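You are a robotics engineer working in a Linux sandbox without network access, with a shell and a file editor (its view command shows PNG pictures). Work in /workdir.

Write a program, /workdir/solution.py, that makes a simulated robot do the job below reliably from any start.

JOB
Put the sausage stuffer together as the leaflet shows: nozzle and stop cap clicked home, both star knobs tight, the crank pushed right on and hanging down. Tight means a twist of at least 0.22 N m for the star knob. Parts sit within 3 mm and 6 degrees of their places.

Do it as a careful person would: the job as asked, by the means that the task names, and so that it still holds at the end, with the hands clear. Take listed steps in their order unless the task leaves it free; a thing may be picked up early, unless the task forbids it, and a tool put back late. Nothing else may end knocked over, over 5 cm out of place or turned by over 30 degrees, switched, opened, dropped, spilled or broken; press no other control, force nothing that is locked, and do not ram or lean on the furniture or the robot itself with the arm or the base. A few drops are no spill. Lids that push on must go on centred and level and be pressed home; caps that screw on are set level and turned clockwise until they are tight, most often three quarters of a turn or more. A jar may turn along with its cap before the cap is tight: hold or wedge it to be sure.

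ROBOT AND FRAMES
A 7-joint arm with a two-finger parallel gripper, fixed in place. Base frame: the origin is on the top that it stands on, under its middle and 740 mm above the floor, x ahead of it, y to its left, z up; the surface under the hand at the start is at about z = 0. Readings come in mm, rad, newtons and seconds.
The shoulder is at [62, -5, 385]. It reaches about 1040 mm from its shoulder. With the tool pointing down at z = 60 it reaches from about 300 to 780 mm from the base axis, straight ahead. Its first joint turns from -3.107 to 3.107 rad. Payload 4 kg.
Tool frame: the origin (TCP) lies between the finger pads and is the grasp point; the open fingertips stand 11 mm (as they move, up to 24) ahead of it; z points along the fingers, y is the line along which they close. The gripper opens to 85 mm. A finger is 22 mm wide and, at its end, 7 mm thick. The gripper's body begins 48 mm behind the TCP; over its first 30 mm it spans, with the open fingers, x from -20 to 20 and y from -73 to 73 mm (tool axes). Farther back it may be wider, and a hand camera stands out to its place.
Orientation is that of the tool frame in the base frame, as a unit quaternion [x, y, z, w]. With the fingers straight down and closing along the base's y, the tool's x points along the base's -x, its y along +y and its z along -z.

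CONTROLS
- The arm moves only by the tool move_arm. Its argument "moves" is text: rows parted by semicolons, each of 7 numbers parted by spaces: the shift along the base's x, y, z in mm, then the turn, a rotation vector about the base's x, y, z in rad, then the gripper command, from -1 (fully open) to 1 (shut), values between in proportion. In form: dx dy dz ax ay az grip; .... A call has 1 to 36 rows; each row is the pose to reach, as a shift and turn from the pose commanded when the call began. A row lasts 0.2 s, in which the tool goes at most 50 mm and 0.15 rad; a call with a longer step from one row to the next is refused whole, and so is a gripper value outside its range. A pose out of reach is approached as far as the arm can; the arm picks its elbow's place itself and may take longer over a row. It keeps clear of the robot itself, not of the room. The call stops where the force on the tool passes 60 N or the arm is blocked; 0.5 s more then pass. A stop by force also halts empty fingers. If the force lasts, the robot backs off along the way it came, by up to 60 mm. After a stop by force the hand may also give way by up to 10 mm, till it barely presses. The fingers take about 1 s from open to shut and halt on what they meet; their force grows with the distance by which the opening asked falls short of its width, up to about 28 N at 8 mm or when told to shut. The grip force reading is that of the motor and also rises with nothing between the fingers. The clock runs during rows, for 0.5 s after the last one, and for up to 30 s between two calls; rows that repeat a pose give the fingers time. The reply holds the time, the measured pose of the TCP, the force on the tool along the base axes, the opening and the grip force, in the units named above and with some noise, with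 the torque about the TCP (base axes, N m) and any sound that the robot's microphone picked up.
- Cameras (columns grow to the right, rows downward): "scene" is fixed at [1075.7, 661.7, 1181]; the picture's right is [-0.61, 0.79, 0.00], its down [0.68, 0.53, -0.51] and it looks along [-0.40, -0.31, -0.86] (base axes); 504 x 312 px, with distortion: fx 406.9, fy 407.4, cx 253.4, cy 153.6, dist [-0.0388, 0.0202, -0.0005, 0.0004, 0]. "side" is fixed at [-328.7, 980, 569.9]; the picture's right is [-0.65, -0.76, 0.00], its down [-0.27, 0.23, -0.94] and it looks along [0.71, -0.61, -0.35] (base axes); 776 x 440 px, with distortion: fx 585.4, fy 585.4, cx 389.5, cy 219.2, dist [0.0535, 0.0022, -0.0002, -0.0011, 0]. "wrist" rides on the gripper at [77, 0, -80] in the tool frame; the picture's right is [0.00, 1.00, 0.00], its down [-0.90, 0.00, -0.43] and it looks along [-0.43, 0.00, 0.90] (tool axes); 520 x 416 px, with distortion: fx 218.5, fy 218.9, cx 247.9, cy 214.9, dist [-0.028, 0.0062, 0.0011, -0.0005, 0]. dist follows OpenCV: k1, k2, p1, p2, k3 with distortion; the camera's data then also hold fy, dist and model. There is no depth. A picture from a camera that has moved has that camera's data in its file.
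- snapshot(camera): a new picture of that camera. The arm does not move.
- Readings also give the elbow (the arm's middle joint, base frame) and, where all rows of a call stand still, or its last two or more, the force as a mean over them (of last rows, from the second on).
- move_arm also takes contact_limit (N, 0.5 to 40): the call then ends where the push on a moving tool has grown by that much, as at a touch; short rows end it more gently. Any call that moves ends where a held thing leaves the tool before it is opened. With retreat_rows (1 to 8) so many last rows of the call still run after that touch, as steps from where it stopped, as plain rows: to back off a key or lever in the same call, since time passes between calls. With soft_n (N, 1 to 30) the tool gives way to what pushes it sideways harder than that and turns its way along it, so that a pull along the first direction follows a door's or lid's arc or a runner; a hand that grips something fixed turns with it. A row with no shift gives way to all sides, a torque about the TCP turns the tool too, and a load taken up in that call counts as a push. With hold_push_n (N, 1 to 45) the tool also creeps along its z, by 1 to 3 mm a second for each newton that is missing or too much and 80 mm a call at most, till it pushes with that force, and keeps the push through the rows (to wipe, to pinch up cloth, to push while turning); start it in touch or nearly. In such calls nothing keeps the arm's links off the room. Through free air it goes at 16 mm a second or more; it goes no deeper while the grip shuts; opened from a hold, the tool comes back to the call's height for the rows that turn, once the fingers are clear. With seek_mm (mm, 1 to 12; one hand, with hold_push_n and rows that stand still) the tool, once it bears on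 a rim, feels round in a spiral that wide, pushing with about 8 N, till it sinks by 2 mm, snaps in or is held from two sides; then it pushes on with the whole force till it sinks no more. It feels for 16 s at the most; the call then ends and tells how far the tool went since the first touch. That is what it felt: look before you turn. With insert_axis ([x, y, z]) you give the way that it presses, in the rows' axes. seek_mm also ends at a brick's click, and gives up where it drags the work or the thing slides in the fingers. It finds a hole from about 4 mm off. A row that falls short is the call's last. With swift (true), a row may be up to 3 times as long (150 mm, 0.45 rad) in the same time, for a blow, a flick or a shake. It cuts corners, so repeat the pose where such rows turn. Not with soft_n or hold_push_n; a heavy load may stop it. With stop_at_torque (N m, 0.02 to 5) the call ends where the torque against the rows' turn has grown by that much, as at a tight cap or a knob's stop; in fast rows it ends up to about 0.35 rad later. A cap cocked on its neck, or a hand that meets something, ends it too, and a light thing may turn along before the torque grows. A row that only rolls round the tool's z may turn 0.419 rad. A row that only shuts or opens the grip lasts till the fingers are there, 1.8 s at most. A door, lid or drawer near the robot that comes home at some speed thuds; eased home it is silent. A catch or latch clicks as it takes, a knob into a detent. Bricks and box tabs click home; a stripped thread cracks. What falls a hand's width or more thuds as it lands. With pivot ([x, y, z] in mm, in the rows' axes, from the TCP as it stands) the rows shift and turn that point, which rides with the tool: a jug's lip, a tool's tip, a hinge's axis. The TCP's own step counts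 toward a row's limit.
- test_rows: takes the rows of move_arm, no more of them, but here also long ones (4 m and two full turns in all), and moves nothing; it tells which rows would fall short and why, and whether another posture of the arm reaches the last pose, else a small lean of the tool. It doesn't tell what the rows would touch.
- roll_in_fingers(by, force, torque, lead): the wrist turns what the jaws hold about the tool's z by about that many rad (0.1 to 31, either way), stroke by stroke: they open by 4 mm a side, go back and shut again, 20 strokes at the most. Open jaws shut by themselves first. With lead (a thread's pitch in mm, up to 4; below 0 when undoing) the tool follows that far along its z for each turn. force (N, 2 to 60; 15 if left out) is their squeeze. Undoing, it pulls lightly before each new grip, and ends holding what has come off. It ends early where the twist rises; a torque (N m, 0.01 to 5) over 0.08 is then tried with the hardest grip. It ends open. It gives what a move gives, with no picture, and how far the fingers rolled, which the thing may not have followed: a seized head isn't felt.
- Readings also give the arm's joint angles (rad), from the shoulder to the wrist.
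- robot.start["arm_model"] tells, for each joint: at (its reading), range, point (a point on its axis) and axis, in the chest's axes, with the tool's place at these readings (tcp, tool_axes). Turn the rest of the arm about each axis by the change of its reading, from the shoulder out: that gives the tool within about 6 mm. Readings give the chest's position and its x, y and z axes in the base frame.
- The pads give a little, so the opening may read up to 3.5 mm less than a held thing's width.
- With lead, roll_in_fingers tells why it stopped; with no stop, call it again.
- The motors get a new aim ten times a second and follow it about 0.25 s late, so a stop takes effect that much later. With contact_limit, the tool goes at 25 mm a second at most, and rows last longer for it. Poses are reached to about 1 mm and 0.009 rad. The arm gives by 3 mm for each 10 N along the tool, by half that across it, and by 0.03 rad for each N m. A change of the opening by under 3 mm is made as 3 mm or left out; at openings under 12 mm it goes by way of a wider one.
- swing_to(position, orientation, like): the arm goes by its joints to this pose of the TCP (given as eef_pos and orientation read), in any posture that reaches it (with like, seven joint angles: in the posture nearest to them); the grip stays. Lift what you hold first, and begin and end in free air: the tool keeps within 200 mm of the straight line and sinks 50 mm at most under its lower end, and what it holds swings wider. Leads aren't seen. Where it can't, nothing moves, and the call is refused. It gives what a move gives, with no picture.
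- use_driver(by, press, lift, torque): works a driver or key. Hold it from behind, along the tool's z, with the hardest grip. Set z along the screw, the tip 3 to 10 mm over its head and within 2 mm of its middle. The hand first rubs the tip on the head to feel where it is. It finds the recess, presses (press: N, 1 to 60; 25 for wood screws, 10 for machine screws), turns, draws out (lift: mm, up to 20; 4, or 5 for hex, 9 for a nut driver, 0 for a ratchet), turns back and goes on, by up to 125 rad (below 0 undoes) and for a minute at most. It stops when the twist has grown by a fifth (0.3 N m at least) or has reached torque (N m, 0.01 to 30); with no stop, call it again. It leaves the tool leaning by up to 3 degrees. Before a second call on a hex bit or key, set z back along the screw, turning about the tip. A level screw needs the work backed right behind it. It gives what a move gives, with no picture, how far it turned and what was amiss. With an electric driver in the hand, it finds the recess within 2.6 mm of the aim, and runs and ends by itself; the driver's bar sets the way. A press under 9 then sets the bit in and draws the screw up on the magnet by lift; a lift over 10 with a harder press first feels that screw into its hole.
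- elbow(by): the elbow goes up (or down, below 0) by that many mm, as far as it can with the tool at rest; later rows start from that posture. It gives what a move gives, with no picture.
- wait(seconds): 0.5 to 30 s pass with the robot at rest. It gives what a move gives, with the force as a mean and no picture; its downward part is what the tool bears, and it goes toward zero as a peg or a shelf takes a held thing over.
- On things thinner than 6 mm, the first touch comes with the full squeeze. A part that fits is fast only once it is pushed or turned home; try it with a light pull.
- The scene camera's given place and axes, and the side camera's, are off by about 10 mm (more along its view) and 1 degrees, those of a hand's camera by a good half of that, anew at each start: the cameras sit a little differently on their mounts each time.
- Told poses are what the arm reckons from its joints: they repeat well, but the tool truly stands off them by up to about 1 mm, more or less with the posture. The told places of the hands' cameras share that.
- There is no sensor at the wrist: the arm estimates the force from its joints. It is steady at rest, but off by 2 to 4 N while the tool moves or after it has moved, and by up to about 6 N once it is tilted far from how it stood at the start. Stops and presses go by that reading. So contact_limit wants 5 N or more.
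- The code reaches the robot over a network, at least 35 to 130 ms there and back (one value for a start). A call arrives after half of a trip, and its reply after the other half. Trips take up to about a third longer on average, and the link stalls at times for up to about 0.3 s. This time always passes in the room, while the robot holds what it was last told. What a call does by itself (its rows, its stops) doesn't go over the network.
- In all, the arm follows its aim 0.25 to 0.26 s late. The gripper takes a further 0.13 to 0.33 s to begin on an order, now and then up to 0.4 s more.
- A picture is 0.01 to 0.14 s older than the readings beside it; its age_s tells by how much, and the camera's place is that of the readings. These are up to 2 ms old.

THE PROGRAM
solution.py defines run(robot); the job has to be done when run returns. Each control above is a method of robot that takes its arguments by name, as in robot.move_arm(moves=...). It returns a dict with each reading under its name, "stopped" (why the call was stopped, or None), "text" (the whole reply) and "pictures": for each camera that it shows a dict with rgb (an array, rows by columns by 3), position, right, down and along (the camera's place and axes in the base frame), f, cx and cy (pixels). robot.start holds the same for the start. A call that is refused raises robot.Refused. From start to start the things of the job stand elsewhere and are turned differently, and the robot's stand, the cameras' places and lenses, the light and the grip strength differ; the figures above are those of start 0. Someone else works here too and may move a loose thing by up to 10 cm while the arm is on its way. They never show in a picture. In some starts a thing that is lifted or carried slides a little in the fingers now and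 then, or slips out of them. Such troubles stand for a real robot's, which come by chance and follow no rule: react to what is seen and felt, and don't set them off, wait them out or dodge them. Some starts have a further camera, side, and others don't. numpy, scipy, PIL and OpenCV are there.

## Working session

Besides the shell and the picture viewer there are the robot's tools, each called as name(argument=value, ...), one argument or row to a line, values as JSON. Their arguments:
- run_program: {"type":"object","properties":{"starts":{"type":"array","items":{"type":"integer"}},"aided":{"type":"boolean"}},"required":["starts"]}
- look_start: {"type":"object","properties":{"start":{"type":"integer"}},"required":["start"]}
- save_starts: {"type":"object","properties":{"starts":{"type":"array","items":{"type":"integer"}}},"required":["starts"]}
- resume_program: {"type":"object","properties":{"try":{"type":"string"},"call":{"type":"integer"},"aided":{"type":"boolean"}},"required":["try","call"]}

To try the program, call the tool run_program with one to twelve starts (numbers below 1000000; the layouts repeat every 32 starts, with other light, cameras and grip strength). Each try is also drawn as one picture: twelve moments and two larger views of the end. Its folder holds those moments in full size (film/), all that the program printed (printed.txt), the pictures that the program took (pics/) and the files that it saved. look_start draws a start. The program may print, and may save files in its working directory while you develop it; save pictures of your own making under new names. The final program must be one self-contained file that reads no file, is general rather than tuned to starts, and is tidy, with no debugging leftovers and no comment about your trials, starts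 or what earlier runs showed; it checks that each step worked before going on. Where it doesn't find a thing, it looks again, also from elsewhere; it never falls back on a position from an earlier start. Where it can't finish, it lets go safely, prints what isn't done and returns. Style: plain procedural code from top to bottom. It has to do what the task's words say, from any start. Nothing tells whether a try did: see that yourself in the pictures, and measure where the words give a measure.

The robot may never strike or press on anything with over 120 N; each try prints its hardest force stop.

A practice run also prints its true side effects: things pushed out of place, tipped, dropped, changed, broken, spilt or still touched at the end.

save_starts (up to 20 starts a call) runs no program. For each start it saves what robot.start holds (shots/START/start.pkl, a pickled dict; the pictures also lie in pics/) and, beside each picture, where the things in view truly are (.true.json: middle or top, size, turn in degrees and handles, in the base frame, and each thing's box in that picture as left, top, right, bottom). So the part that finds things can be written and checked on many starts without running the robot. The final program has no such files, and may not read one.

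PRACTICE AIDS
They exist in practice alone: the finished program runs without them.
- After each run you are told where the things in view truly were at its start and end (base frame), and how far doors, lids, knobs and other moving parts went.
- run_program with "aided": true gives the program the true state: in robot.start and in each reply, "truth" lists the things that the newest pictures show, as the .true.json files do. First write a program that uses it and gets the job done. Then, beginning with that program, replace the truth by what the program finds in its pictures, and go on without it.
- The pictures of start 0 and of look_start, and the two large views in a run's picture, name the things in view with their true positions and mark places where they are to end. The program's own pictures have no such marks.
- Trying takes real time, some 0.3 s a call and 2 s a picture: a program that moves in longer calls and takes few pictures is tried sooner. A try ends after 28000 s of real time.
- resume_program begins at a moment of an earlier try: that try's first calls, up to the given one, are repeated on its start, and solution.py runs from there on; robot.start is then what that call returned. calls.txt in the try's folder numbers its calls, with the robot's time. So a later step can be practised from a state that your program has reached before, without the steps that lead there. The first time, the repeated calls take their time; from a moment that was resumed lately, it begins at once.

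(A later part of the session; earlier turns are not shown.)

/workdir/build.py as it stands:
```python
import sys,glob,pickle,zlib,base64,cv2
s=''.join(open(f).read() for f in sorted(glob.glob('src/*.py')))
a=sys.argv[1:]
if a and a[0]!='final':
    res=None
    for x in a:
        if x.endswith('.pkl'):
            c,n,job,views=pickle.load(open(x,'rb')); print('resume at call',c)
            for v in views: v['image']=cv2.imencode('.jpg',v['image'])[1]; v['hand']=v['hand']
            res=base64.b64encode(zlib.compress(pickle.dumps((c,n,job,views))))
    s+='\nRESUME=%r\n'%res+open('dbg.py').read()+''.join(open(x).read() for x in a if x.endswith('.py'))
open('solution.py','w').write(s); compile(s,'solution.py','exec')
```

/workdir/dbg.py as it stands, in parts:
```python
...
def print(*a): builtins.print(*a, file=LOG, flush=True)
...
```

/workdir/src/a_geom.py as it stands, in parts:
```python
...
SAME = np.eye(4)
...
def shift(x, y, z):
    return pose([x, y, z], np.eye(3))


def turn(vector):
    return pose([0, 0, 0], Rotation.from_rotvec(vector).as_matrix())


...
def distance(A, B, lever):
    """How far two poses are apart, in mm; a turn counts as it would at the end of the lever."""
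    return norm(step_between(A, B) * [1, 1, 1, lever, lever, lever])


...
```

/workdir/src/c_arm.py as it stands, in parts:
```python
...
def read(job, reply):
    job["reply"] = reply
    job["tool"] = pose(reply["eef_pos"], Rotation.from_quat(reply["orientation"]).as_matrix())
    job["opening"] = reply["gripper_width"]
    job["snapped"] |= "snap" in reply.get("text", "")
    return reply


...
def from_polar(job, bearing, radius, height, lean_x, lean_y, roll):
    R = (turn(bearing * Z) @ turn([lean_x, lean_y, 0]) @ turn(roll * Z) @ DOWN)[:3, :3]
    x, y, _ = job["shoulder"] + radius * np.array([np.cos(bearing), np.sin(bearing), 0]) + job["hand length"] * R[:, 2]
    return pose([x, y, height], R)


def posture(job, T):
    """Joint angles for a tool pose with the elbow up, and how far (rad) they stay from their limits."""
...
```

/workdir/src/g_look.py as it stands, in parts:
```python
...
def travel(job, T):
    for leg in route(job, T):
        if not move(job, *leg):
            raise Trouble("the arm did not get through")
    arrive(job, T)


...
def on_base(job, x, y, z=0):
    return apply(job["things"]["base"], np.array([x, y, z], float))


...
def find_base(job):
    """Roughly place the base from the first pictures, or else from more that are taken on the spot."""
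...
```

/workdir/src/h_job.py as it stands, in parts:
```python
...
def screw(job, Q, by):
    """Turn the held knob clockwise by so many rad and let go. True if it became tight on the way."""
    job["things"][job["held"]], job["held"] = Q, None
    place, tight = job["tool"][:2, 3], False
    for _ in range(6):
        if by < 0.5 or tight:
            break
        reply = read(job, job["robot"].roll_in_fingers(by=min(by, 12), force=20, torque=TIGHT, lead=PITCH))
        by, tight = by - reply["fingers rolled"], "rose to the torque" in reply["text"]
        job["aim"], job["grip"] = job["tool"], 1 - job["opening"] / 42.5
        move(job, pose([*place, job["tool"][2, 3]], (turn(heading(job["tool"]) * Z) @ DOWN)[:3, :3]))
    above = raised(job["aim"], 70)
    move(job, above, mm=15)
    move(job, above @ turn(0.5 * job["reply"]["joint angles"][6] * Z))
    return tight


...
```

View /workdir/v/a.png

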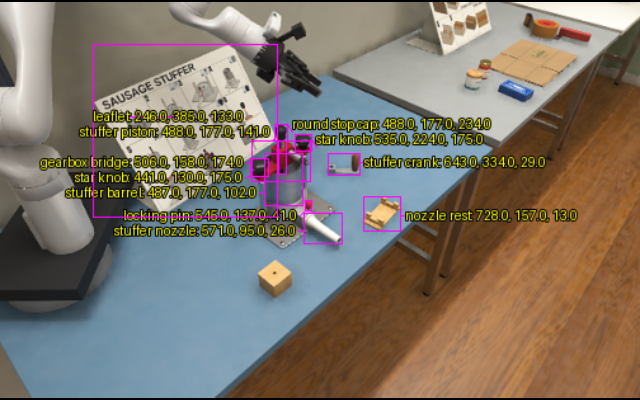

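```bash
cd /workdir
cat > x1.py <<'E'
def work(job):
    base = find_base(job)
    job["things"] = {"base": base, "stand": SAME, "leaflet": base @ shift(0, 170, 0), "unseen": base}
    def show(tag):
        r=job['reply']; q=posture(job,job['tool'])[0]
        e=job["shoulder"] + job["upper arm"] * (turn(q[0] * Z) @ turn(q[1] * Y))[:3, 2]
        builtins.print(tag,'t=%.1f'%r['time_s'],'q3=%.2f'%r['joint angles'][2],'elbow off',np.array(r['elbow'])-e,'tool off %.1f'%distance(job['tool'],job['aim'],100), r['stopped'])
    b=np.arctan2(*(on_base(job,0,-60)-job['shoulder'])[1::-1])
    for k,(rad,lx,ly,roll) in enumerate([(600,0,0,-2),(600,0,0,2.5),(500,0.6,0,-2.5),(400,-0.6,0.2,2),(400,0,0,-2),(600,0.5,0,2.2)]):
        T=from_polar(job,b,rad,300,lx,ly,roll); travel(job,T); show('travel')
        if k<4:
            for _ in range(2): read(job,job['robot'].elbow(by=200)); show('  elbow')
        if k>=2:
            read(job, job["robot"].swing_to(position=T[:3, 3].tolist(), like=posture(job, T)[0].tolist(), orientation=Rotation.from_matrix(T[:3, :3]).as_quat().tolist())); show('  swing')
    T=from_polar(job,b+0.3,500,300,0,0,-2)
    read(job, job["robot"].swing_to(position=T[:3, 3].tolist(), like=posture(job, T)[0].tolist(), orientation=Rotation.from_matrix(T[:3, :3]).as_quat().tolist())); job['aim']=T; show('  far swing')
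E
python3 build.py debug x1.py
```

```text
(no output)
```

run_program(
  starts=[14],
  aided=true,
)

```text
start 14: the program ran to its end; ended at 90 s after 25 calls; force stops 0; side effects: none; picture: runs/016_start14/film.png
truly, at the start (base frame, mm): locking pin middle [438.0, -427.0, 8.0], turned 159.0 degrees; stuffer barrel middle [275.0, -235.0, 50.0], turned -150.0 degrees; stuffer piston middle [352.0, -396.0, 89.0], turned 121.0 degrees; gearbox bridge middle [591.0, -125.0, 22.0], turned 80.0 degrees; stuffer crank middle [775.0, -204.0, 29.0], turned 173.0 degrees; stuffer nozzle middle [674.0, -413.0, 26.0], turned 99.0 degrees; star knob middle [559.0, -336.0, 15.0], turned -38.0 degrees; star knob middle [593.0, -264.0, 15.0], turned 36.0 degrees; round stop cap middle [165.0, -431.0, 14.0], turned 93.0 degrees; leaflet middle [394.0, 104.0, 133.0], turned 0.0 degrees
truly, at the end (base frame, mm): locking pin middle [438.0, -427.0, 8.0], turned 159.0 degrees; stuffer barrel middle [275.0, -235.0, 50.0], turned -150.0 degrees; stuffer piston middle [352.0, -396.0, 89.0], turned 121.0 degrees; gearbox bridge middle [591.0, -125.0, 22.0], turned 80.0 degrees; stuffer crank middle [775.0, -204.0, 29.0], turned 173.0 degrees; stuffer nozzle middle [674.0, -413.0, 26.0], turned 99.0 degrees; star knob middle [559.0, -336.0, 15.0], turned -38.0 degrees; star knob middle [593.0, -264.0, 15.0], turned 36.0 degrees; round stop cap middle [165.0, -431.0, 14.0], turned 93.0 degrees; leaflet middle [394.0, 104.0, 133.0], turned 0.0 degrees; nozzle rest middle [671.0, -414.0, 13.0], turned 9.0 degrees; pin block middle [250.0, -370.0, 20.0], turned 0.0 degrees
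travel t=9.0 q3=0.60 elbow off [ 48.1  56.3 -14.4] tool off 0.8 None
  elbow t=10.1 q3=0.47 elbow off [36.  43.3 -8.6] tool off 0.4 None
  elbow t=11.3 q3=0.27 elbow off [18.5 24.6 -2.2] tool off 0.3 None
travel t=22.2 q3=-0.72 elbow off [-50.  -87.1 -28.3] tool off 0.8 None
  elbow t=24.0 q3=-0.22 elbow off [-20.1 -29.5  -3.4] tool off 0.7 None
  elbow t=24.8 q3=-0.22 elbow off [-20.1 -29.4  -3.4] tool off 0.7 None
travel t=35.6 q3=0.57 elbow off [ 51.8  63.4 -13.2] tool off 0.6 None
  elbow t=36.8 q3=0.46 elbow off [39.4 50.3 -8.3] tool off 0.8 None
  elbow t=38.0 q3=0.28 elbow off [21.8 28.5 -2.4] tool off 0.7 None
  swing t=39.3 q3=0.03 elbow off [-1.4 -1.5  0.1] tool off 0.9 None
travel t=50.2 q3=-0.51 elbow off [-40.4 -62.6  -9.1] tool off 0.7 None
  elbow t=51.4 q3=-0.34 elbow off [-28.9 -42.4  -3.7] tool off 0.5 None
  elbow t=52.2 q3=-0.34 elbow off [-28.9 -42.3  -3.7] tool off 0.5 None
  swing t=53.8 q3=-0.00 elbow off [-4.3 -4.6  0.3] tool off 0.7 None
travel t=62.4 q3=0.65 elbow off [41.7 51.4 -6.7] tool off 0.8 None
  swing t=64.7 q3=0.01 elbow off [-2.8 -4.5 -0.2] tool off 0.6 None
travel t=73.4 q3=-1.13 elbow off [ -72.1 -141.3  -80.7] tool off 0.8 None
  swing t=77.0 q3=-0.03 elbow off [-6.  -8.6 -0.1] tool off 0.6 None
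  far swing t=90.3 q3=-0.02 elbow off [-2.8 -8.1  0.1] tool off 0.7 None
done: [] troubles 0 [] sim 90 s
calls 25 pictures 0 real 115 s
```

```bash
cd /workdir; grep -h "out of reach" runs/015_start*/log.txt | cut -c1-220 | head; grep -h "travel" runs/015_start*/log.txt | sed 's/.*q=\[//;s/\].*//' | awk -F, '{x=$5<0?-$5:$5; if (x>1.3||$6<0.3) print}' | head; echo; grep -A40 "^== cap" runs/015_start3/log.txt | cut -c1-200; grep -h "roll_in" runs/015_start{3,4,7}/log.txt | cut -c1-220 | sed 's/roll_in_fingers//;s/.force.*1.5}//'; grep -h "SEAT" runs/015_start*/log.txt | sort | awk '{k=$2; if($2=="knob"){g=$5}else{g=$4}; a[k]=a[k]" "g} END{for(k in a) print k, a[k]}'
```

```text
-0.25, 1.05, 0.46, 1.76, -0.06, 0.17, -1.05
-0.91, 0.86, 0.39, 2.13, -0.34, 0.28, -1.63
-1.05, 0.89, 0.41, 2.06, -0.54, 0.2, -0.79

== cap (call 437, 1846 s real)
 plan cap cost 0.2 lean 0>0 width 26 opening 48
  approach cap pic 70 ok sup 0.44 col 0.95 [-0.1 1.1 -0.2 | 0.0 0.0 -0.1] w=48.0
  look_in_hand cap pic 71 ok sup 0.40 col 0.91 [-0.4 -0.5 0.1 | 0.5 -0.1 0.0] w=26.8
  look_in_hand cap pic 72 ok sup 0.54 col 0.85 [0.5 0.1 -0.5 | -1.2 0.7 0.1] w=26.8
  stuffer pic 72 sup 0.45 [-0.8 -0.1  0.1]
    -> part at [0.1 -0.0 5.4 | -0.1 -0.1 0.1]
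   #463 move_arm {'hold_push_n': 16} t=1202 F=[-6.2  5.3 16.8] M=[-0.5, -0.03, -0.13] w=26.8 heard: snap
    -> part at [-0.7 -0.3 -0.3 | -0.2 -0.4 0.1]
   #464 move_arm {'hold_push_n': 2} t=1204 F=[-2.2  3.1  1.8] M=[-0.52, -0.14, -0.14] w=26.8 
    -> part at [-1.0 -0.3 -0.3 | -0.2 -0.1 0.0]
  stuffer pic 73 sup 0.48 [-0.8 -0.3  0. ]
  look_at_seat cap pic 73 ok sup 0.45 col 0.94 [-0.7 0.2 -1.5 | 0.0 -0.1 -0.0] w=37.6
  SEAT cap gap -1.5 snapped
== crank (call 469, 1918 s real)
 plan crank None
 plan crank cost 3.0 lean 24>24 width 22 opening 44
  approach crank pic 75 ok sup 0.58 col 0.78 [-0.9 0.5 -0.0 | -0.1 -0.0 0.4] w=43.6
  look_in_hand crank pic 76 ok sup 0.47 col 0.80 [0.1 0.6 -0.1 | -0.1 0.3 0.4] w=22.0
  look_in_hand crank pic 77 ok sup 0.48 col 0.84 [0.4 -0.6 0.1 | 0.1 -0.0 0.1] w=22.0
 plan crank cost 2.2 lean 55>35 width 22 opening 44
  approach crank pic 79 ok sup 0.56 col 0.74 [0.4 -1.4 -0.2 | 0.0 -0.0 0.1] w=44.4
  look_in_hand crank pic 80 ok sup 0.49 col 0.86 [-0.7 0.8 0.5 | 0.5 0.6 -0.0] w=22.0
  travel #513 q=[-0.75, 1.13, 0.36, 0.89, -0.65, 1.73, -0.48] off [-0.2 -0.8 -0.8 | 0.1 -0.2 0.0]
  look_in_hand crank pic 81 ok sup 0.41 col 0.58 [1.2 -0.6 -0.4 | 0.7 -1.1 -0.2] w=22.0
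  stuffer pic 81 sup 0.43 [-0.2 -0.1  0.2]
   #517 move_arm {'contact_limit': 8} t=1290 F=[ 0.8  1.3 -0.3] M=[-0.32, 0.13, -0.22] w=22.0 stopped in row 6: TOUCH
    -> part at [0.2 -1.0 21.1 | -0.2 -0.4 0.4]
    -> part at [-0.1 -0.7 34.4 | 0.4 0.1 0.4]
  look_in_hand crank pic 82 ok sup 0.41 col 0.59 [0.3 -0.5 -0.2 | -0.3 -0.1 0.3] w=22.0
  stuffer pic 82 sup 0.44 [ 0.  -0.2  0.2]
    -> part at [-0.0 0.7 14.5 | 0.6 0.5 -0.0]
   #523 move_arm {'hold_push_n': 22} t=1300 F=[  4.5 -21.1  -1.9] M=[-0.29, 0.0, -0.21] w=22.0 
    -> part at [-0.3 1.1 0.2 | -1.0 -0.4 0.3]
   #524 move_arm {'hold_push_n': 2} t=1303 F=[-1.2 -2.5  1.8] M=[0.15, 0.0, -0.19] w=22.0 
    -> part at [-0.4 0.7 0.4 | 0.5 0.5 -0.0]
  stuffer pic 83 sup 0.43 [-0.1 -0.3  0.1]
  look_at_seat crank pic 83 ok sup 0.42 col 0.56 [-0.3 0.4 -0.3 | 0.3 0.5 0.2] w=32.8
  SEAT crank gap -0.1 
   #329  {'by': 12,  t=644 F=[-1.   3.5  0.1] M=[-0.38, -0.13, -0.11] w=55.2 fingers rolled: 12.008 / strokes: 5
   #331  {'by': 12,  t=708 F=[-0.5  0.7  0.8] M=[-0.15, 0.04, -0.06] w=55.2 fingers rolled: 12.008 / strokes: 5
   #333  {'by': np.float64(5.161177139743241),  t=742 F=[-0.6  3.4  1.4] M=[-0.39, -0.01, -0.23] w=55.2 fingers rolled: 5.166 / strokes: 4
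   #389  {'by': 12,  t=886 F=[-2.2  2.1  2.3] M=[-0.31, -0.17, -0.26] w=55.5 fingers rolled: 12.008 / strokes: 5
   #391  {'by': 12,  t=948 F=[-0.5  1.7 -0.5] M=[-0.28, -0.07, -0.08] w=55.5 fingers rolled: 12.008 / strokes: 5
   #393  {'by': np.float64(3.305798316441596),  t=969 F=[-0.9  2.  -1.6] M=[-0.29, -0.07, -0.13] w=55.5 fingers rolled: 3.299 / strokes: 3
   #406  {'by': 12,  t=1052 F=[-2.3  2.2 -1. ] M=[-0.33, -0.21, -0.2] w=55.2 fingers rolled: 11.397 / strokes: 6 / stopped: the twist at the wrist rose to the torque
   #419  {'by': 12,  t=1125 F=[-1.5  1.  -0.7] M=[-0.21, -0.17, -0.09] w=55.5 fingers rolled: 6.912 / strokes: 6 / stopped: the twist at the wrist rose to the torque
   #432  {'by': 12,  t=1157 F=[-0.5  2.  -0.9] M=[-0.42, 0.01, -0.06] w=55.2 fingers rolled: 0.017 / strokes: 2 / stopped: the twist at the wrist rose to the torque 
   #310  {'by': 12,  t=586 F=[ 1.  -0.7  1.8] M=[-0.11, 0.15, 0.08] w=55.2 fingers rolled: 12.008 / strokes: 5
   #312  {'by': 12,  t=649 F=[ 1.  -1.1  0.6] M=[0.13, 0.19, 0.06] w=55.2 fingers rolled: 12.008 / strokes: 6
   #314  {'by': np.float64(9.041410070134859),  t=698 F=[ 0.8 -0.8  1.1] M=[0.09, 0.08, -0.1] w=55.2 fingers rolled: 9.041 / strokes: 5
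   #345  {'by': 12,  t=792 F=[ 0.9 -0.3  0.8] M=[0.01, 0.09, 0.14] w=55.2 fingers rolled: 12.008 / strokes: 5
   #347  {'by': 12,  t=855 F=[ 0.3 -1.1  1.7] M=[0.16, -0.07, -0.04] w=55.2 fingers rolled: 12.008 / strokes: 6
   #349  {'by': np.float64(10.709063969157945),  t=905 F=[0.4 0.  1.5] M=[-0.09, 0.05, 0.04] w=55.2 fingers rolled: 10.716 / strokes: 5
   #362  {'by': 12,  t=956 F=[ 0.7 -1.4  1.3] M=[0.22, 0.04, 0.01] w=55.2 fingers rolled: 4.398 / strokes: 4 / stopped: the twist at the wrist rose to the torque ask
   #375  {'by': 12,  t=1002 F=[-0.2 -1.1  0.9] M=[0.22, 0.0, 0.03] w=55.2 fingers rolled: 3.892 / strokes: 4 / stopped: the twist at the wrist rose to the torque ask
   #388  {'by': 12,  t=1032 F=[ 0.4 -1.9  1.4] M=[0.07, -0.07, 0.21] w=55.5 fingers rolled: 0.017 / strokes: 2 / stopped: the twist at the wrist rose to the torque a
   #342  {'by': 12,  t=645 F=[-0.6  0.4 -0.5] M=[-0.15, -0.01, -0.01] w=57.0 fingers rolled: 12.008 / strokes: 5
   #344  {'by': 12,  t=707 F=[ 0.7 -0.1  0.3] M=[0.08, 0.21, -0.17] w=57.0 fingers rolled: 12.008 / strokes: 5
   #346  {'by': np.float64(6.1650386115426805),  t=742 F=[ 0.6  0.  -0.1] M=[0.15, 0.29, -0.13] w=56.2 fingers rolled: 6.161 / strokes: 4
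   #450  {'by': 12,  t=956 F=[0.  1.1 0.1] M=[0.05, 0.31, -0.03] w=55.1 fingers rolled: 12.008 / strokes: 5
   #452  {'by': 12,  t=1019 F=[ 0.3  1.3 -0.3] M=[-0.07, 0.03, -0.08] w=55.1 fingers rolled: 12.008 / strokes: 6
   #454  {'by': np.float64(9.590461269806383),  t=1067 F=[-1.1  1.5 -0.8] M=[-0.19, 0.0, -0.09] w=55.1 fingers rolled: 9.599 / strokes: 5
   #467  {'by': 12,  t=1119 F=[0.6 0.3 0.4] M=[0.08, 0.24, -0.19] w=55.1 fingers rolled: 5.48 / strokes: 4 / stopped: the twist at the wrist rose to the torque asked
   #480  {'by': 12,  t=1184 F=[-0.3  1.2 -0.9] M=[-0.06, 0.09, -0.05] w=55.1 fingers rolled: 6.318 / strokes: 6 / stopped: the twist at the wrist rose to the torque 
   #493  {'by': 12,  t=1216 F=[-0.4  0.8  0.5] M=[0.0, -0.04, -0.14] w=55.1 fingers rolled: 0.017 / strokes: 2 / stopped: the twist at the wrist rose to the torque a
barrel  -0.2 0.1 0.3 0.5 0.5 0.8 1.0 1.0 1.1 1.1
cap  -1.5 0.3 0.8
piston  -0.0 -0.8 -0.9 -1.1 -1.3 -1.6 -3.5 -4.8 -6.9 0.3
pin  0.6 1.0 1.1 1.1 1.2 1.2 1.3 1.3 1.4 1.6
knob  -0.7 0.1 0.8 0.9 1.1 1.4 1.5 1.6 1.6 1.7 1.8 -0.0 -0.1 -0.3 -0.7 -1.3 0.4 0.9 1.0 1.6
crank  -0.1
bridge  -0.1 0.0 0.3 0.5 0.5 0.5 0.6 0.7 1.0 1.1
nozzle  -0.3 -0.5 -0.9 -1.2 -4.4 0.1 0.1 0.2 0.2 0.3 0.4 0.5 5.8
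```

```bash
cd /workdir; ls; wc -l src/*.py
```

```text
build.py
calib.pkl
cam0.py
dbg.py
ex.py
fit14.pkl
fit14b.pkl
geom_old.py
he14.npy
kin0.py
lib0.py
mkstate.py
mon.py
montage.py
off.py
pics
runs
shapefit.py
shots
show.py
solution.py
src
st.pkl
start0
t1.py
t2.py
tri.py
v
vis0.py
x1.py
  149 src/a_geom.py
   65 src/b_models.py
  128 src/c_arm.py
  167 src/d_see.py
  157 src/e_find.py
  296 src/f_plan.py
  181 src/g_look.py
  275 src/h_job.py
 1418 total
```

```bash
cd /workdir; cat src/a_geom.py src/b_models.py src/c_arm.py
```

```text
import cv2
import numpy as np
from scipy.optimize import least_squares
from scipy.spatial import cKDTree
from scipy.spatial.transform import Rotation

# ---------------------------------------------------------------------------
# Poses (4 x 4 matrices, mm and rad)
# ---------------------------------------------------------------------------

X, Y, Z = np.eye(3)
SAME = np.eye(4)
inv = np.linalg.inv
norm = np.linalg.norm


def unit(v):
    return v / np.maximum(norm(v, axis=-1, keepdims=True), 1e-9)


def pose(place, axes):
    T = np.eye(4)
    T[:3, :3], T[:3, 3] = axes, place
    return T


def shift(x, y, z):
    return pose([x, y, z], np.eye(3))


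def turn(vector):
    return pose([0, 0, 0], Rotation.from_rotvec(vector).as_matrix())


def twist(six):
    """The pose made of a shift (first three numbers) and a rotation vector."""
    return pose(six[:3], Rotation.from_rotvec(six[3:]).as_matrix())


def standing(x, y, yaw):
    return shift(x, y, 0) @ turn(yaw * Z)


def heading(T):
    return np.arctan2(T[1, 0], T[0, 0])


def apply(T, points):
    return points @ T[:3, :3].T + T[:3, 3]


def step_between(A, B):
    """Shift and turn from pose A to pose B, in base axes."""
    return np.r_[B[:3, 3] - A[:3, 3], Rotation.from_matrix(B[:3, :3] @ A[:3, :3].T).as_rotvec()]


def distance(A, B, lever):
    """How far two poses are apart, in mm; a turn counts as it would at the end of the lever."""
    return norm(step_between(A, B) * [1, 1, 1, lever, lever, lever])


def angle_between(a, b):
    return np.arctan2(norm(np.cross(a, b)), a @ b)


# ---------------------------------------------------------------------------
# Shapes: stacks of rings, from which outlines are worked out for any view
# ---------------------------------------------------------------------------

def circle(radius, x=0, y=0, n=24):
    a = np.arange(n) * 2 * np.pi / n
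    return np.c_[x + radius * np.cos(a), y + radius * np.sin(a)]


def rectangle(x0, x1, y0, y1, corner=0):
    if not corner:
        return np.array([[x1, y1], [x0, y1], [x0, y0], [x1, y0]], float)
    arcs = circle(corner, n=16)
    middles = rectangle(x0 + corner, x1 - corner, y0 + corner, y1 - corner)
    return np.array([middles[k] + arcs[(4 * k + j) % 16] for k in range(4) for j in range(5)])


def rings(outline, levels, place=SAME):
    """The outline scaled about its middle and raised, once for each (scale, z)."""
    middle = outline.mean(0)
    return apply(place, np.array([np.c_[middle + s * (outline - middle), np.full(len(outline), z)]
                                  for s, z in levels]))


def lathe(profile, place=SAME, n=24):
    return rings(circle(1, n=n), profile, place)


def prism(outline, z0, z1, place=SAME):
    return rings(outline, [(0, z0), (1, z0), (1, z1), (0, z1)], place)


def patch(outline, z, place=SAME):
    return rings(outline, [(1, z), (0, z)], place)


def spread_points(triangles, spacing):
    """Points spread over the triangles, and for each the index of its triangle."""
    counts = np.ceil(norm(triangles - np.roll(triangles, 1, 1), axis=2).max(1) / spacing).astype(int)
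    points, owners = [], []
    for n in np.unique(counts):
        i, j = np.tril_indices(n + 1)
        points.append((np.c_[n - i, i - j, j] / n @ triangles[counts == n]).reshape(-1, 3))
        owners.append(np.repeat(np.flatnonzero(counts == n), len(i)))
    points, owners = np.concatenate(points), np.concatenate(owners)
    keep = np.unique((points / spacing).round(), axis=0, return_index=True)[1]
    return points[keep], owners[keep]


def joined(placed):
    """One shape's outline made of several (shape, pose) pairs."""
    shape = {key: np.concatenate([apply(T, part[key]) for part, T in placed]) for key in ("points", "triangles")}
    shape.update({key: np.concatenate([part[key] @ T[:3, :3].T for part, T in placed]) for key in ("spans", "sides")})
    return {**shape, "sharp": np.concatenate([part["sharp"] for part, _ in placed])}


def make_shape(*pieces, spacing=3):
    """From (colour, rings) pieces: points along every edge with the normals on both sides, triangles, and a skin."""
    edges, triangles, colours = [], [], []
    for colour, V in pieces:
        W = np.roll(V, -1, 1)
        normal = unit(np.cross(W[1:] - V[:-1], V[1:] - W[:-1]))
        padded = np.concatenate([normal[:1], normal, normal[-1:]])
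        rim = np.zeros(V.shape[:2] + (1,))
        rim[[0, -1]] = 1
        edges.append(np.concatenate([V, W, padded[:-1], padded[1:], rim], 2).reshape(-1, 13))
        edges.append(np.concatenate([V[:-1], V[1:], normal, np.roll(normal, 1, 1), 0 * rim[1:]], 2).reshape(-1, 13))
        triangles.append(np.stack([V[:-1], W[:-1], W[1:]], 2).reshape(-1, 3, 3))
        triangles.append(np.stack([V[:-1], W[1:], V[1:]], 2).reshape(-1, 3, 3))
        colours += [colour] * (2 * len(triangles[-1]))
    E, triangles = np.concatenate(edges), np.concatenate(triangles)
    length = norm(E[:, 3:6] - E[:, :3], axis=1)
    bend = np.sum(E[:, 6:9] * E[:, 9:12], 1)
    count = np.ceil(length / 2.137).astype(int) * ((length > 0.01) & ((bend < 0.99999) | (E[:, 12] > 0)))
    index = np.repeat(np.arange(len(E)), count)
    share = (np.arange(len(index)) - (np.cumsum(count) - count)[index] + 0.5) / count[index]
    span = (E[:, 3:6] - E[:, :3])[index]
    normals = np.cross(triangles[:, 1] - triangles[:, 0], triangles[:, 2] - triangles[:, 0])
    real = norm(normals, axis=1) > 0.01
    skin, owners = spread_points(triangles[real], spacing)
    return {"points": E[index, :3] + span * share[:, None], "spans": span / count[index, None],
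            "sides": E[index, 6:12].reshape(-1, 2, 3), "sharp": ((bend < 0.6) | (E[:, 12] > 0))[index],
            "triangles": triangles[real], "skin": skin, "normals": unit(normals[real][owners]),
            "colours": np.array(colours)[real][owners]}


# ---------------------------------------------------------------------------
# The things of the job, each in its own frame (z up as it stands on the bench)
# ---------------------------------------------------------------------------

FORWARD = turn(np.pi / 2 * X)       # lays a shape's z axis along -y, the stuffer's front
STAR = circle(1) * np.tile([16.3, 17.6, 18.8, 17.6], 6)[:, None]
SHAFT = shift(11.9, 0, 27.5) @ FORWARD
LEANING = shift(0, 0, 5) @ turn(np.radians(60) * X)

SHAPES = {
    "base": make_shape(
        ("pale", prism(rectangle(-94.6, 94.6, -89.8, 59.4, 11.8), 0, 5.2)),
        ("pale", lathe([(45.8, 5.2), (45.8, 52.2), (50.1, 52.2), (50.1, 61.7), (45.6, 61.7), (43.6, 52), (0, 52)], n=48)),
        ("dark", patch(circle(10.6), 52.1)),
        ("pale", rings(rectangle(-19.8, 19.8, -82, -40), [(1, 5.2), (1, 47.3), (0, 47.3)])),
        ("any", patch(circle(3, 11.8, -69.9), 47.4)),
        ("any", patch(circle(11.9, 0, 26.5), 82.1, FORWARD)),
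        *[("any", lathe([(7.8, 5.2), (7.8, 137.6), (3.8, 137.6), (3.8, 173), (0, 173)], shift(x, 0, 0)))
          for x in (-66.1, 66.1)]),
    "nozzle": make_shape(
        ("pale", lathe([(0, -26), (9.1, -26), (10.3, -24.4), (10.3, -18), (8.5, -18), (8.5, -8.3), (10.3, -8.3), (10.3, 0),
                        (18.1, 0), (18.1, 4.2), (13.7, 4.2), (10.6, 25.3), (8.6, 95), (0, 95)]))),
    "pin": make_shape(
        ("any", lathe([(0, -34), (1.1, -34), (2.1, -32), (2.1, 0)], n=12)),
        ("red", lathe([(0, 0), (6.3, 0), (7.3, 2.8), (7.3, 15.6), (4.9, 19), (0, 19)]))),
    "barrel": make_shape(
        ("any", lathe([(41.3, 99.8), (40, 96), (40, 0), (43, 0), (43, 96.3), (46.1, 96.3), (46.1, 99.8)], n=48)),
        ("pale", lathe([(46.1, 99.8), (41.3, 99.8)], n=48))),
    "piston": make_shape(
        ("pale", lathe([(0, 0), (38.6, 0), (38.6, 19.8), (12.9, 19.8), (12.9, 25.5), (6.8, 25.5)], n=40)),
        ("any", lathe([(6.8, 25.5), (6.8, 166.4), (3.9, 166.4), (3.9, 177.5), (0, 177.5)], n=16))),
    "bridge": make_shape(
        ("red", prism(rectangle(-80, 80, -16, 16, 6.2), 0, 7.7)),
        ("red", rings(rectangle(-20, 24, -16, 16, 5.4), [(1, 7.7), (1, 43.8), (0, 43.8)])),
        ("any", patch(circle(7.4), 43.9)),
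        *[("any", patch(circle(4.4, x), 7.8)) for x in (-66.1, 66.1)],
        ("pale", lathe([(8.5, 16), (8.5, 49.1), (0, 49.1)], SHAFT)),
        ("any", rings(rectangle(-4.6, 4.6, -4.6, 4.6), [(1, 49.1), (1, 69.6), (0, 69.6)], SHAFT))),
    "knob": make_shape(
        ("dark", lathe([(0, 0), (10.9, 0), (10.9, 18.1)])),
        ("dark", prism(STAR, 18.1, 28))),
    "cap": make_shape(
        ("dark", lathe([(0, 0), (11, 0), (11, 10.4), (13.1, 15.8), (12.5, 22.4), (6.7, 28), (0, 28)]))),
    "crank": make_shape(
        ("pale", prism(rectangle(-11.1, 11.1, -11.1, 11.1, 4.6), 0, 18)),
        ("any", patch(rectangle(-5.1, 5.1, -5.1, 5.1), 18.1)),
        ("pale", prism(rectangle(-8.6, 8.6, -75.5, -10), 0, 5.8)),
        ("brown", lathe([(7.7, 5.8), (10.9, 29.8), (11, 51.7), (7, 58), (0, 58)], shift(0, -65, 0)))),
    "block": make_shape(
        ("wood", prism(rectangle(-25, 25, -25, 25), 0, 40))),
    "rest": make_shape(
        ("wood", prism(rectangle(-24, 24, -50, 50), 0, 5)),
        *[("wood", prism(rectangle(x - 6, x + 6, y - 4, y + 4), 5, 26)) for x in (-18, 18) for y in (-37, 37)]),
    "leaflet": make_shape(
        ("pale", prism(rectangle(-210, 210, 0, 300), -2, 0, LEANING)), spacing=8),
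    "unseen": make_shape(
        ("any", patch(rectangle(-480, 480, -260, 240), 185)), spacing=12),
    "stand": make_shape(
        ("dark", prism(circle(112), 0, 68)),
        ("dark", prism(rectangle(-100, 115, -125, 225), 68, 100)),
        ("dark", lathe([(45, 100), (45, 120), (26, 120), (26, 900)], shift(-60, 180, 0), 12)),
        ("pale", lathe([(50, 100), (50, 450), (0, 450)], shift(60, 0, 0), 12)), spacing=10),
}


# ---------------------------------------------------------------------------
# The arm. The dict "job" holds the robot and all that is known of the room.
# ---------------------------------------------------------------------------

DOWN = turn(np.pi * X)
CAMERA = shift(77, 0, -80) @ turn(-0.444 * Y) @ turn(np.pi / 2 * Z)     # in the tool's frame


class Trouble(Exception):
    """A step did not go as planned."""


def read(job, reply):
    job["reply"] = reply
    job["tool"] = pose(reply["eef_pos"], Rotation.from_quat(reply["orientation"]).as_matrix())
    job["opening"] = reply["gripper_width"]
    job["snapped"] |= "snap" in reply.get("text", "")
    return reply


def settle(job, seconds=0.5):
    return read(job, job["robot"].wait(seconds=seconds))


def rows_text(job, poses):
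    rows, last = [], np.zeros(3)
    for T in poses:
        step = step_between(job["aim"], T)
        other = step[3:] - 2 * np.pi * unit(step[3:])
        last = min(step[3:], other, key=lambda v: norm(v - last))
        rows.append(" ".join("%.4f" % v for v in (*step[:3], *last, job["grip"])))
    return "; ".join(rows)


def subdivide(poses, mm, rad):
    """The poses after the first one, with others between so that no step is longer than given."""
    fine = []
    for A, B in zip(poses, poses[1:]):
        step = step_between(A, B)
        n = int(np.ceil(max(norm(step[:3]) / mm, norm(step[3:]) / rad, 0.5)))
        for k in range(1, n + 1):
            fine.append(pose(A[:3, 3] + step[:3] * k / n, turn(step[3:] * k / n)[:3, :3] @ A[:3, :3]))
    return fine


def move(job, *poses, mm=40, rad=0.12, **options):
    """Go through the poses. Returns False if something stopped the arm on its way."""
    fine = subdivide([job["aim"], *poses], mm, rad)
    for i in range(0, len(fine), 24):
        reply = read(job, job["robot"].move_arm(moves=rows_text(job, fine[i:i + 24]), **options))
        if reply["stopped"] or "out of reach" in reply["text"]:
            job["aim"] = job["tool"]
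            return False
        job["aim"] = fine[i:i + 24][-1]
    return True


def set_opening(job, width):
    job["grip"] = float(np.clip(1 - width / 42.5, -1, 1))
    move(job, job["aim"])
    settle(job)


def polar(job, T):
    """A tool pose as the wrist's bearing and radius, the TCP's height, the tool's lean (2) and its roll."""
    x, y, _ = T[:3, 3] - job["hand length"] * T[:3, 2] - job["shoulder"]
    bearing = np.arctan2(y, x)
    local = turn(-bearing * Z) @ T
    lean = unit(np.cross(-Z, local[:3, 2])) * angle_between(-Z, local[:3, 2])
    side = (turn(-lean) @ local)[:3, 0]
    return np.array([bearing, np.hypot(x, y), T[2, 3], lean[0], lean[1], np.arctan2(side[1], side[0])])


def from_polar(job, bearing, radius, height, lean_x, lean_y, roll):
    R = (turn(bearing * Z) @ turn([lean_x, lean_y, 0]) @ turn(roll * Z) @ DOWN)[:3, :3]
    x, y, _ = job["shoulder"] + radius * np.array([np.cos(bearing), np.sin(bearing), 0]) + job["hand length"] * R[:, 2]
    return pose([x, y, height], R)


def posture(job, T):
    """Joint angles for a tool pose with the elbow up, and how far (rad) they stay from their limits."""
    upper, fore = job["upper arm"], job["forearm"]
    wrist = T[:3, 3] - job["hand length"] * T[:3, 2] - job["shoulder"]
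    bend = (wrist @ wrist - upper ** 2 - fore ** 2) / (2 * upper * fore)
    q4 = np.arccos(np.clip(bend, -1, 1))
    q1 = np.arctan2(wrist[1], wrist[0])
    q2 = angle_between(Z, wrist) - np.arctan2(fore * np.sin(q4), upper + fore * np.cos(q4))
    M = turn(-(q2 + q4) * Y) @ turn(-q1 * Z) @ T @ turn(np.pi * Z)
    q5, q6, q7 = -np.arctan2(M[1, 2], M[0, 2]), angle_between(Z, M[:3, 2]), -np.arctan2(M[2, 1], -M[2, 0])
    if abs(q5) > np.pi / 2 + q6 / 2:
        q5, q6, q7 = q5 - np.pi * np.sign(q5), -q6, q7 - np.pi * np.sign(q7)
    joints = np.array([q1, q2, 0, q4, q5, q6, q7])
    return joints, min(np.min(joints - job["limits"][:, 0]), np.min(job["limits"][:, 1] - joints), q4 - 0.25)


def fingertip(opening):
    """How far the fingertips stand ahead of the TCP."""
    return 11 + 57.15 * (np.sqrt(1 - ((opening - 10) / 114.3) ** 2) - 0.755)


def hand_boxes(opening):
    """The hand as boxes (low corner, high corner) in the tool's frame: the fingers first."""
    h, tip = opening / 2, fingertip(opening)
    finger = [[(-11, h, tip - 38), (11, h + 7, tip)],
              [(-11, h, tip - 42), (11, h + 13, tip - 7)],
              [(-14, h, tip - 58), (14, h + 31, tip - 40)],
              [(-20, h / 2, tip - 75), (20, min(h + 46, 73), tip - 54)],
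              [(-20, h / 4, -95), (20, 62 + h / 4, tip - 70)]]
    mirrored = np.sort(np.array(finger) * [1, -1, 1], 1)
    body = [[(-20, -42, -100), (20, 42, -48)], [(-37, -37, -310), (37, 37, -98)],
            [(-55, -18, -121), (-30, 18, -80)], [(36, -22, -127), (97, 22, -76)],
            [(30, -47, -165), (78, 47, -137)], [(-50, -50, -360), (50, 50, -255)]]
    return np.concatenate([finger, mirrored, body])


def start_job(robot):
    model, chest = robot.start["arm_model"], np.array(robot.start["chest position"], float)
    joint = np.array(model["point"])
    job = {"robot": robot, "limits": np.array(model["range"]),
           "shoulder": chest + [joint[0, 0], joint[0, 1], joint[1, 2]],
           "upper arm": norm(joint[3] - joint[1]), "forearm": norm(joint[5] - joint[3]),
           "hand length": norm(model["tcp"] - joint[5]),
           "mount": SAME, "bench": 0.0, "things": {}, "held": None, "done": [], "snapped": False}
    read(job, robot.start)
    job["aim"], job["grip"] = job["tool"], -1.0
    return job
```

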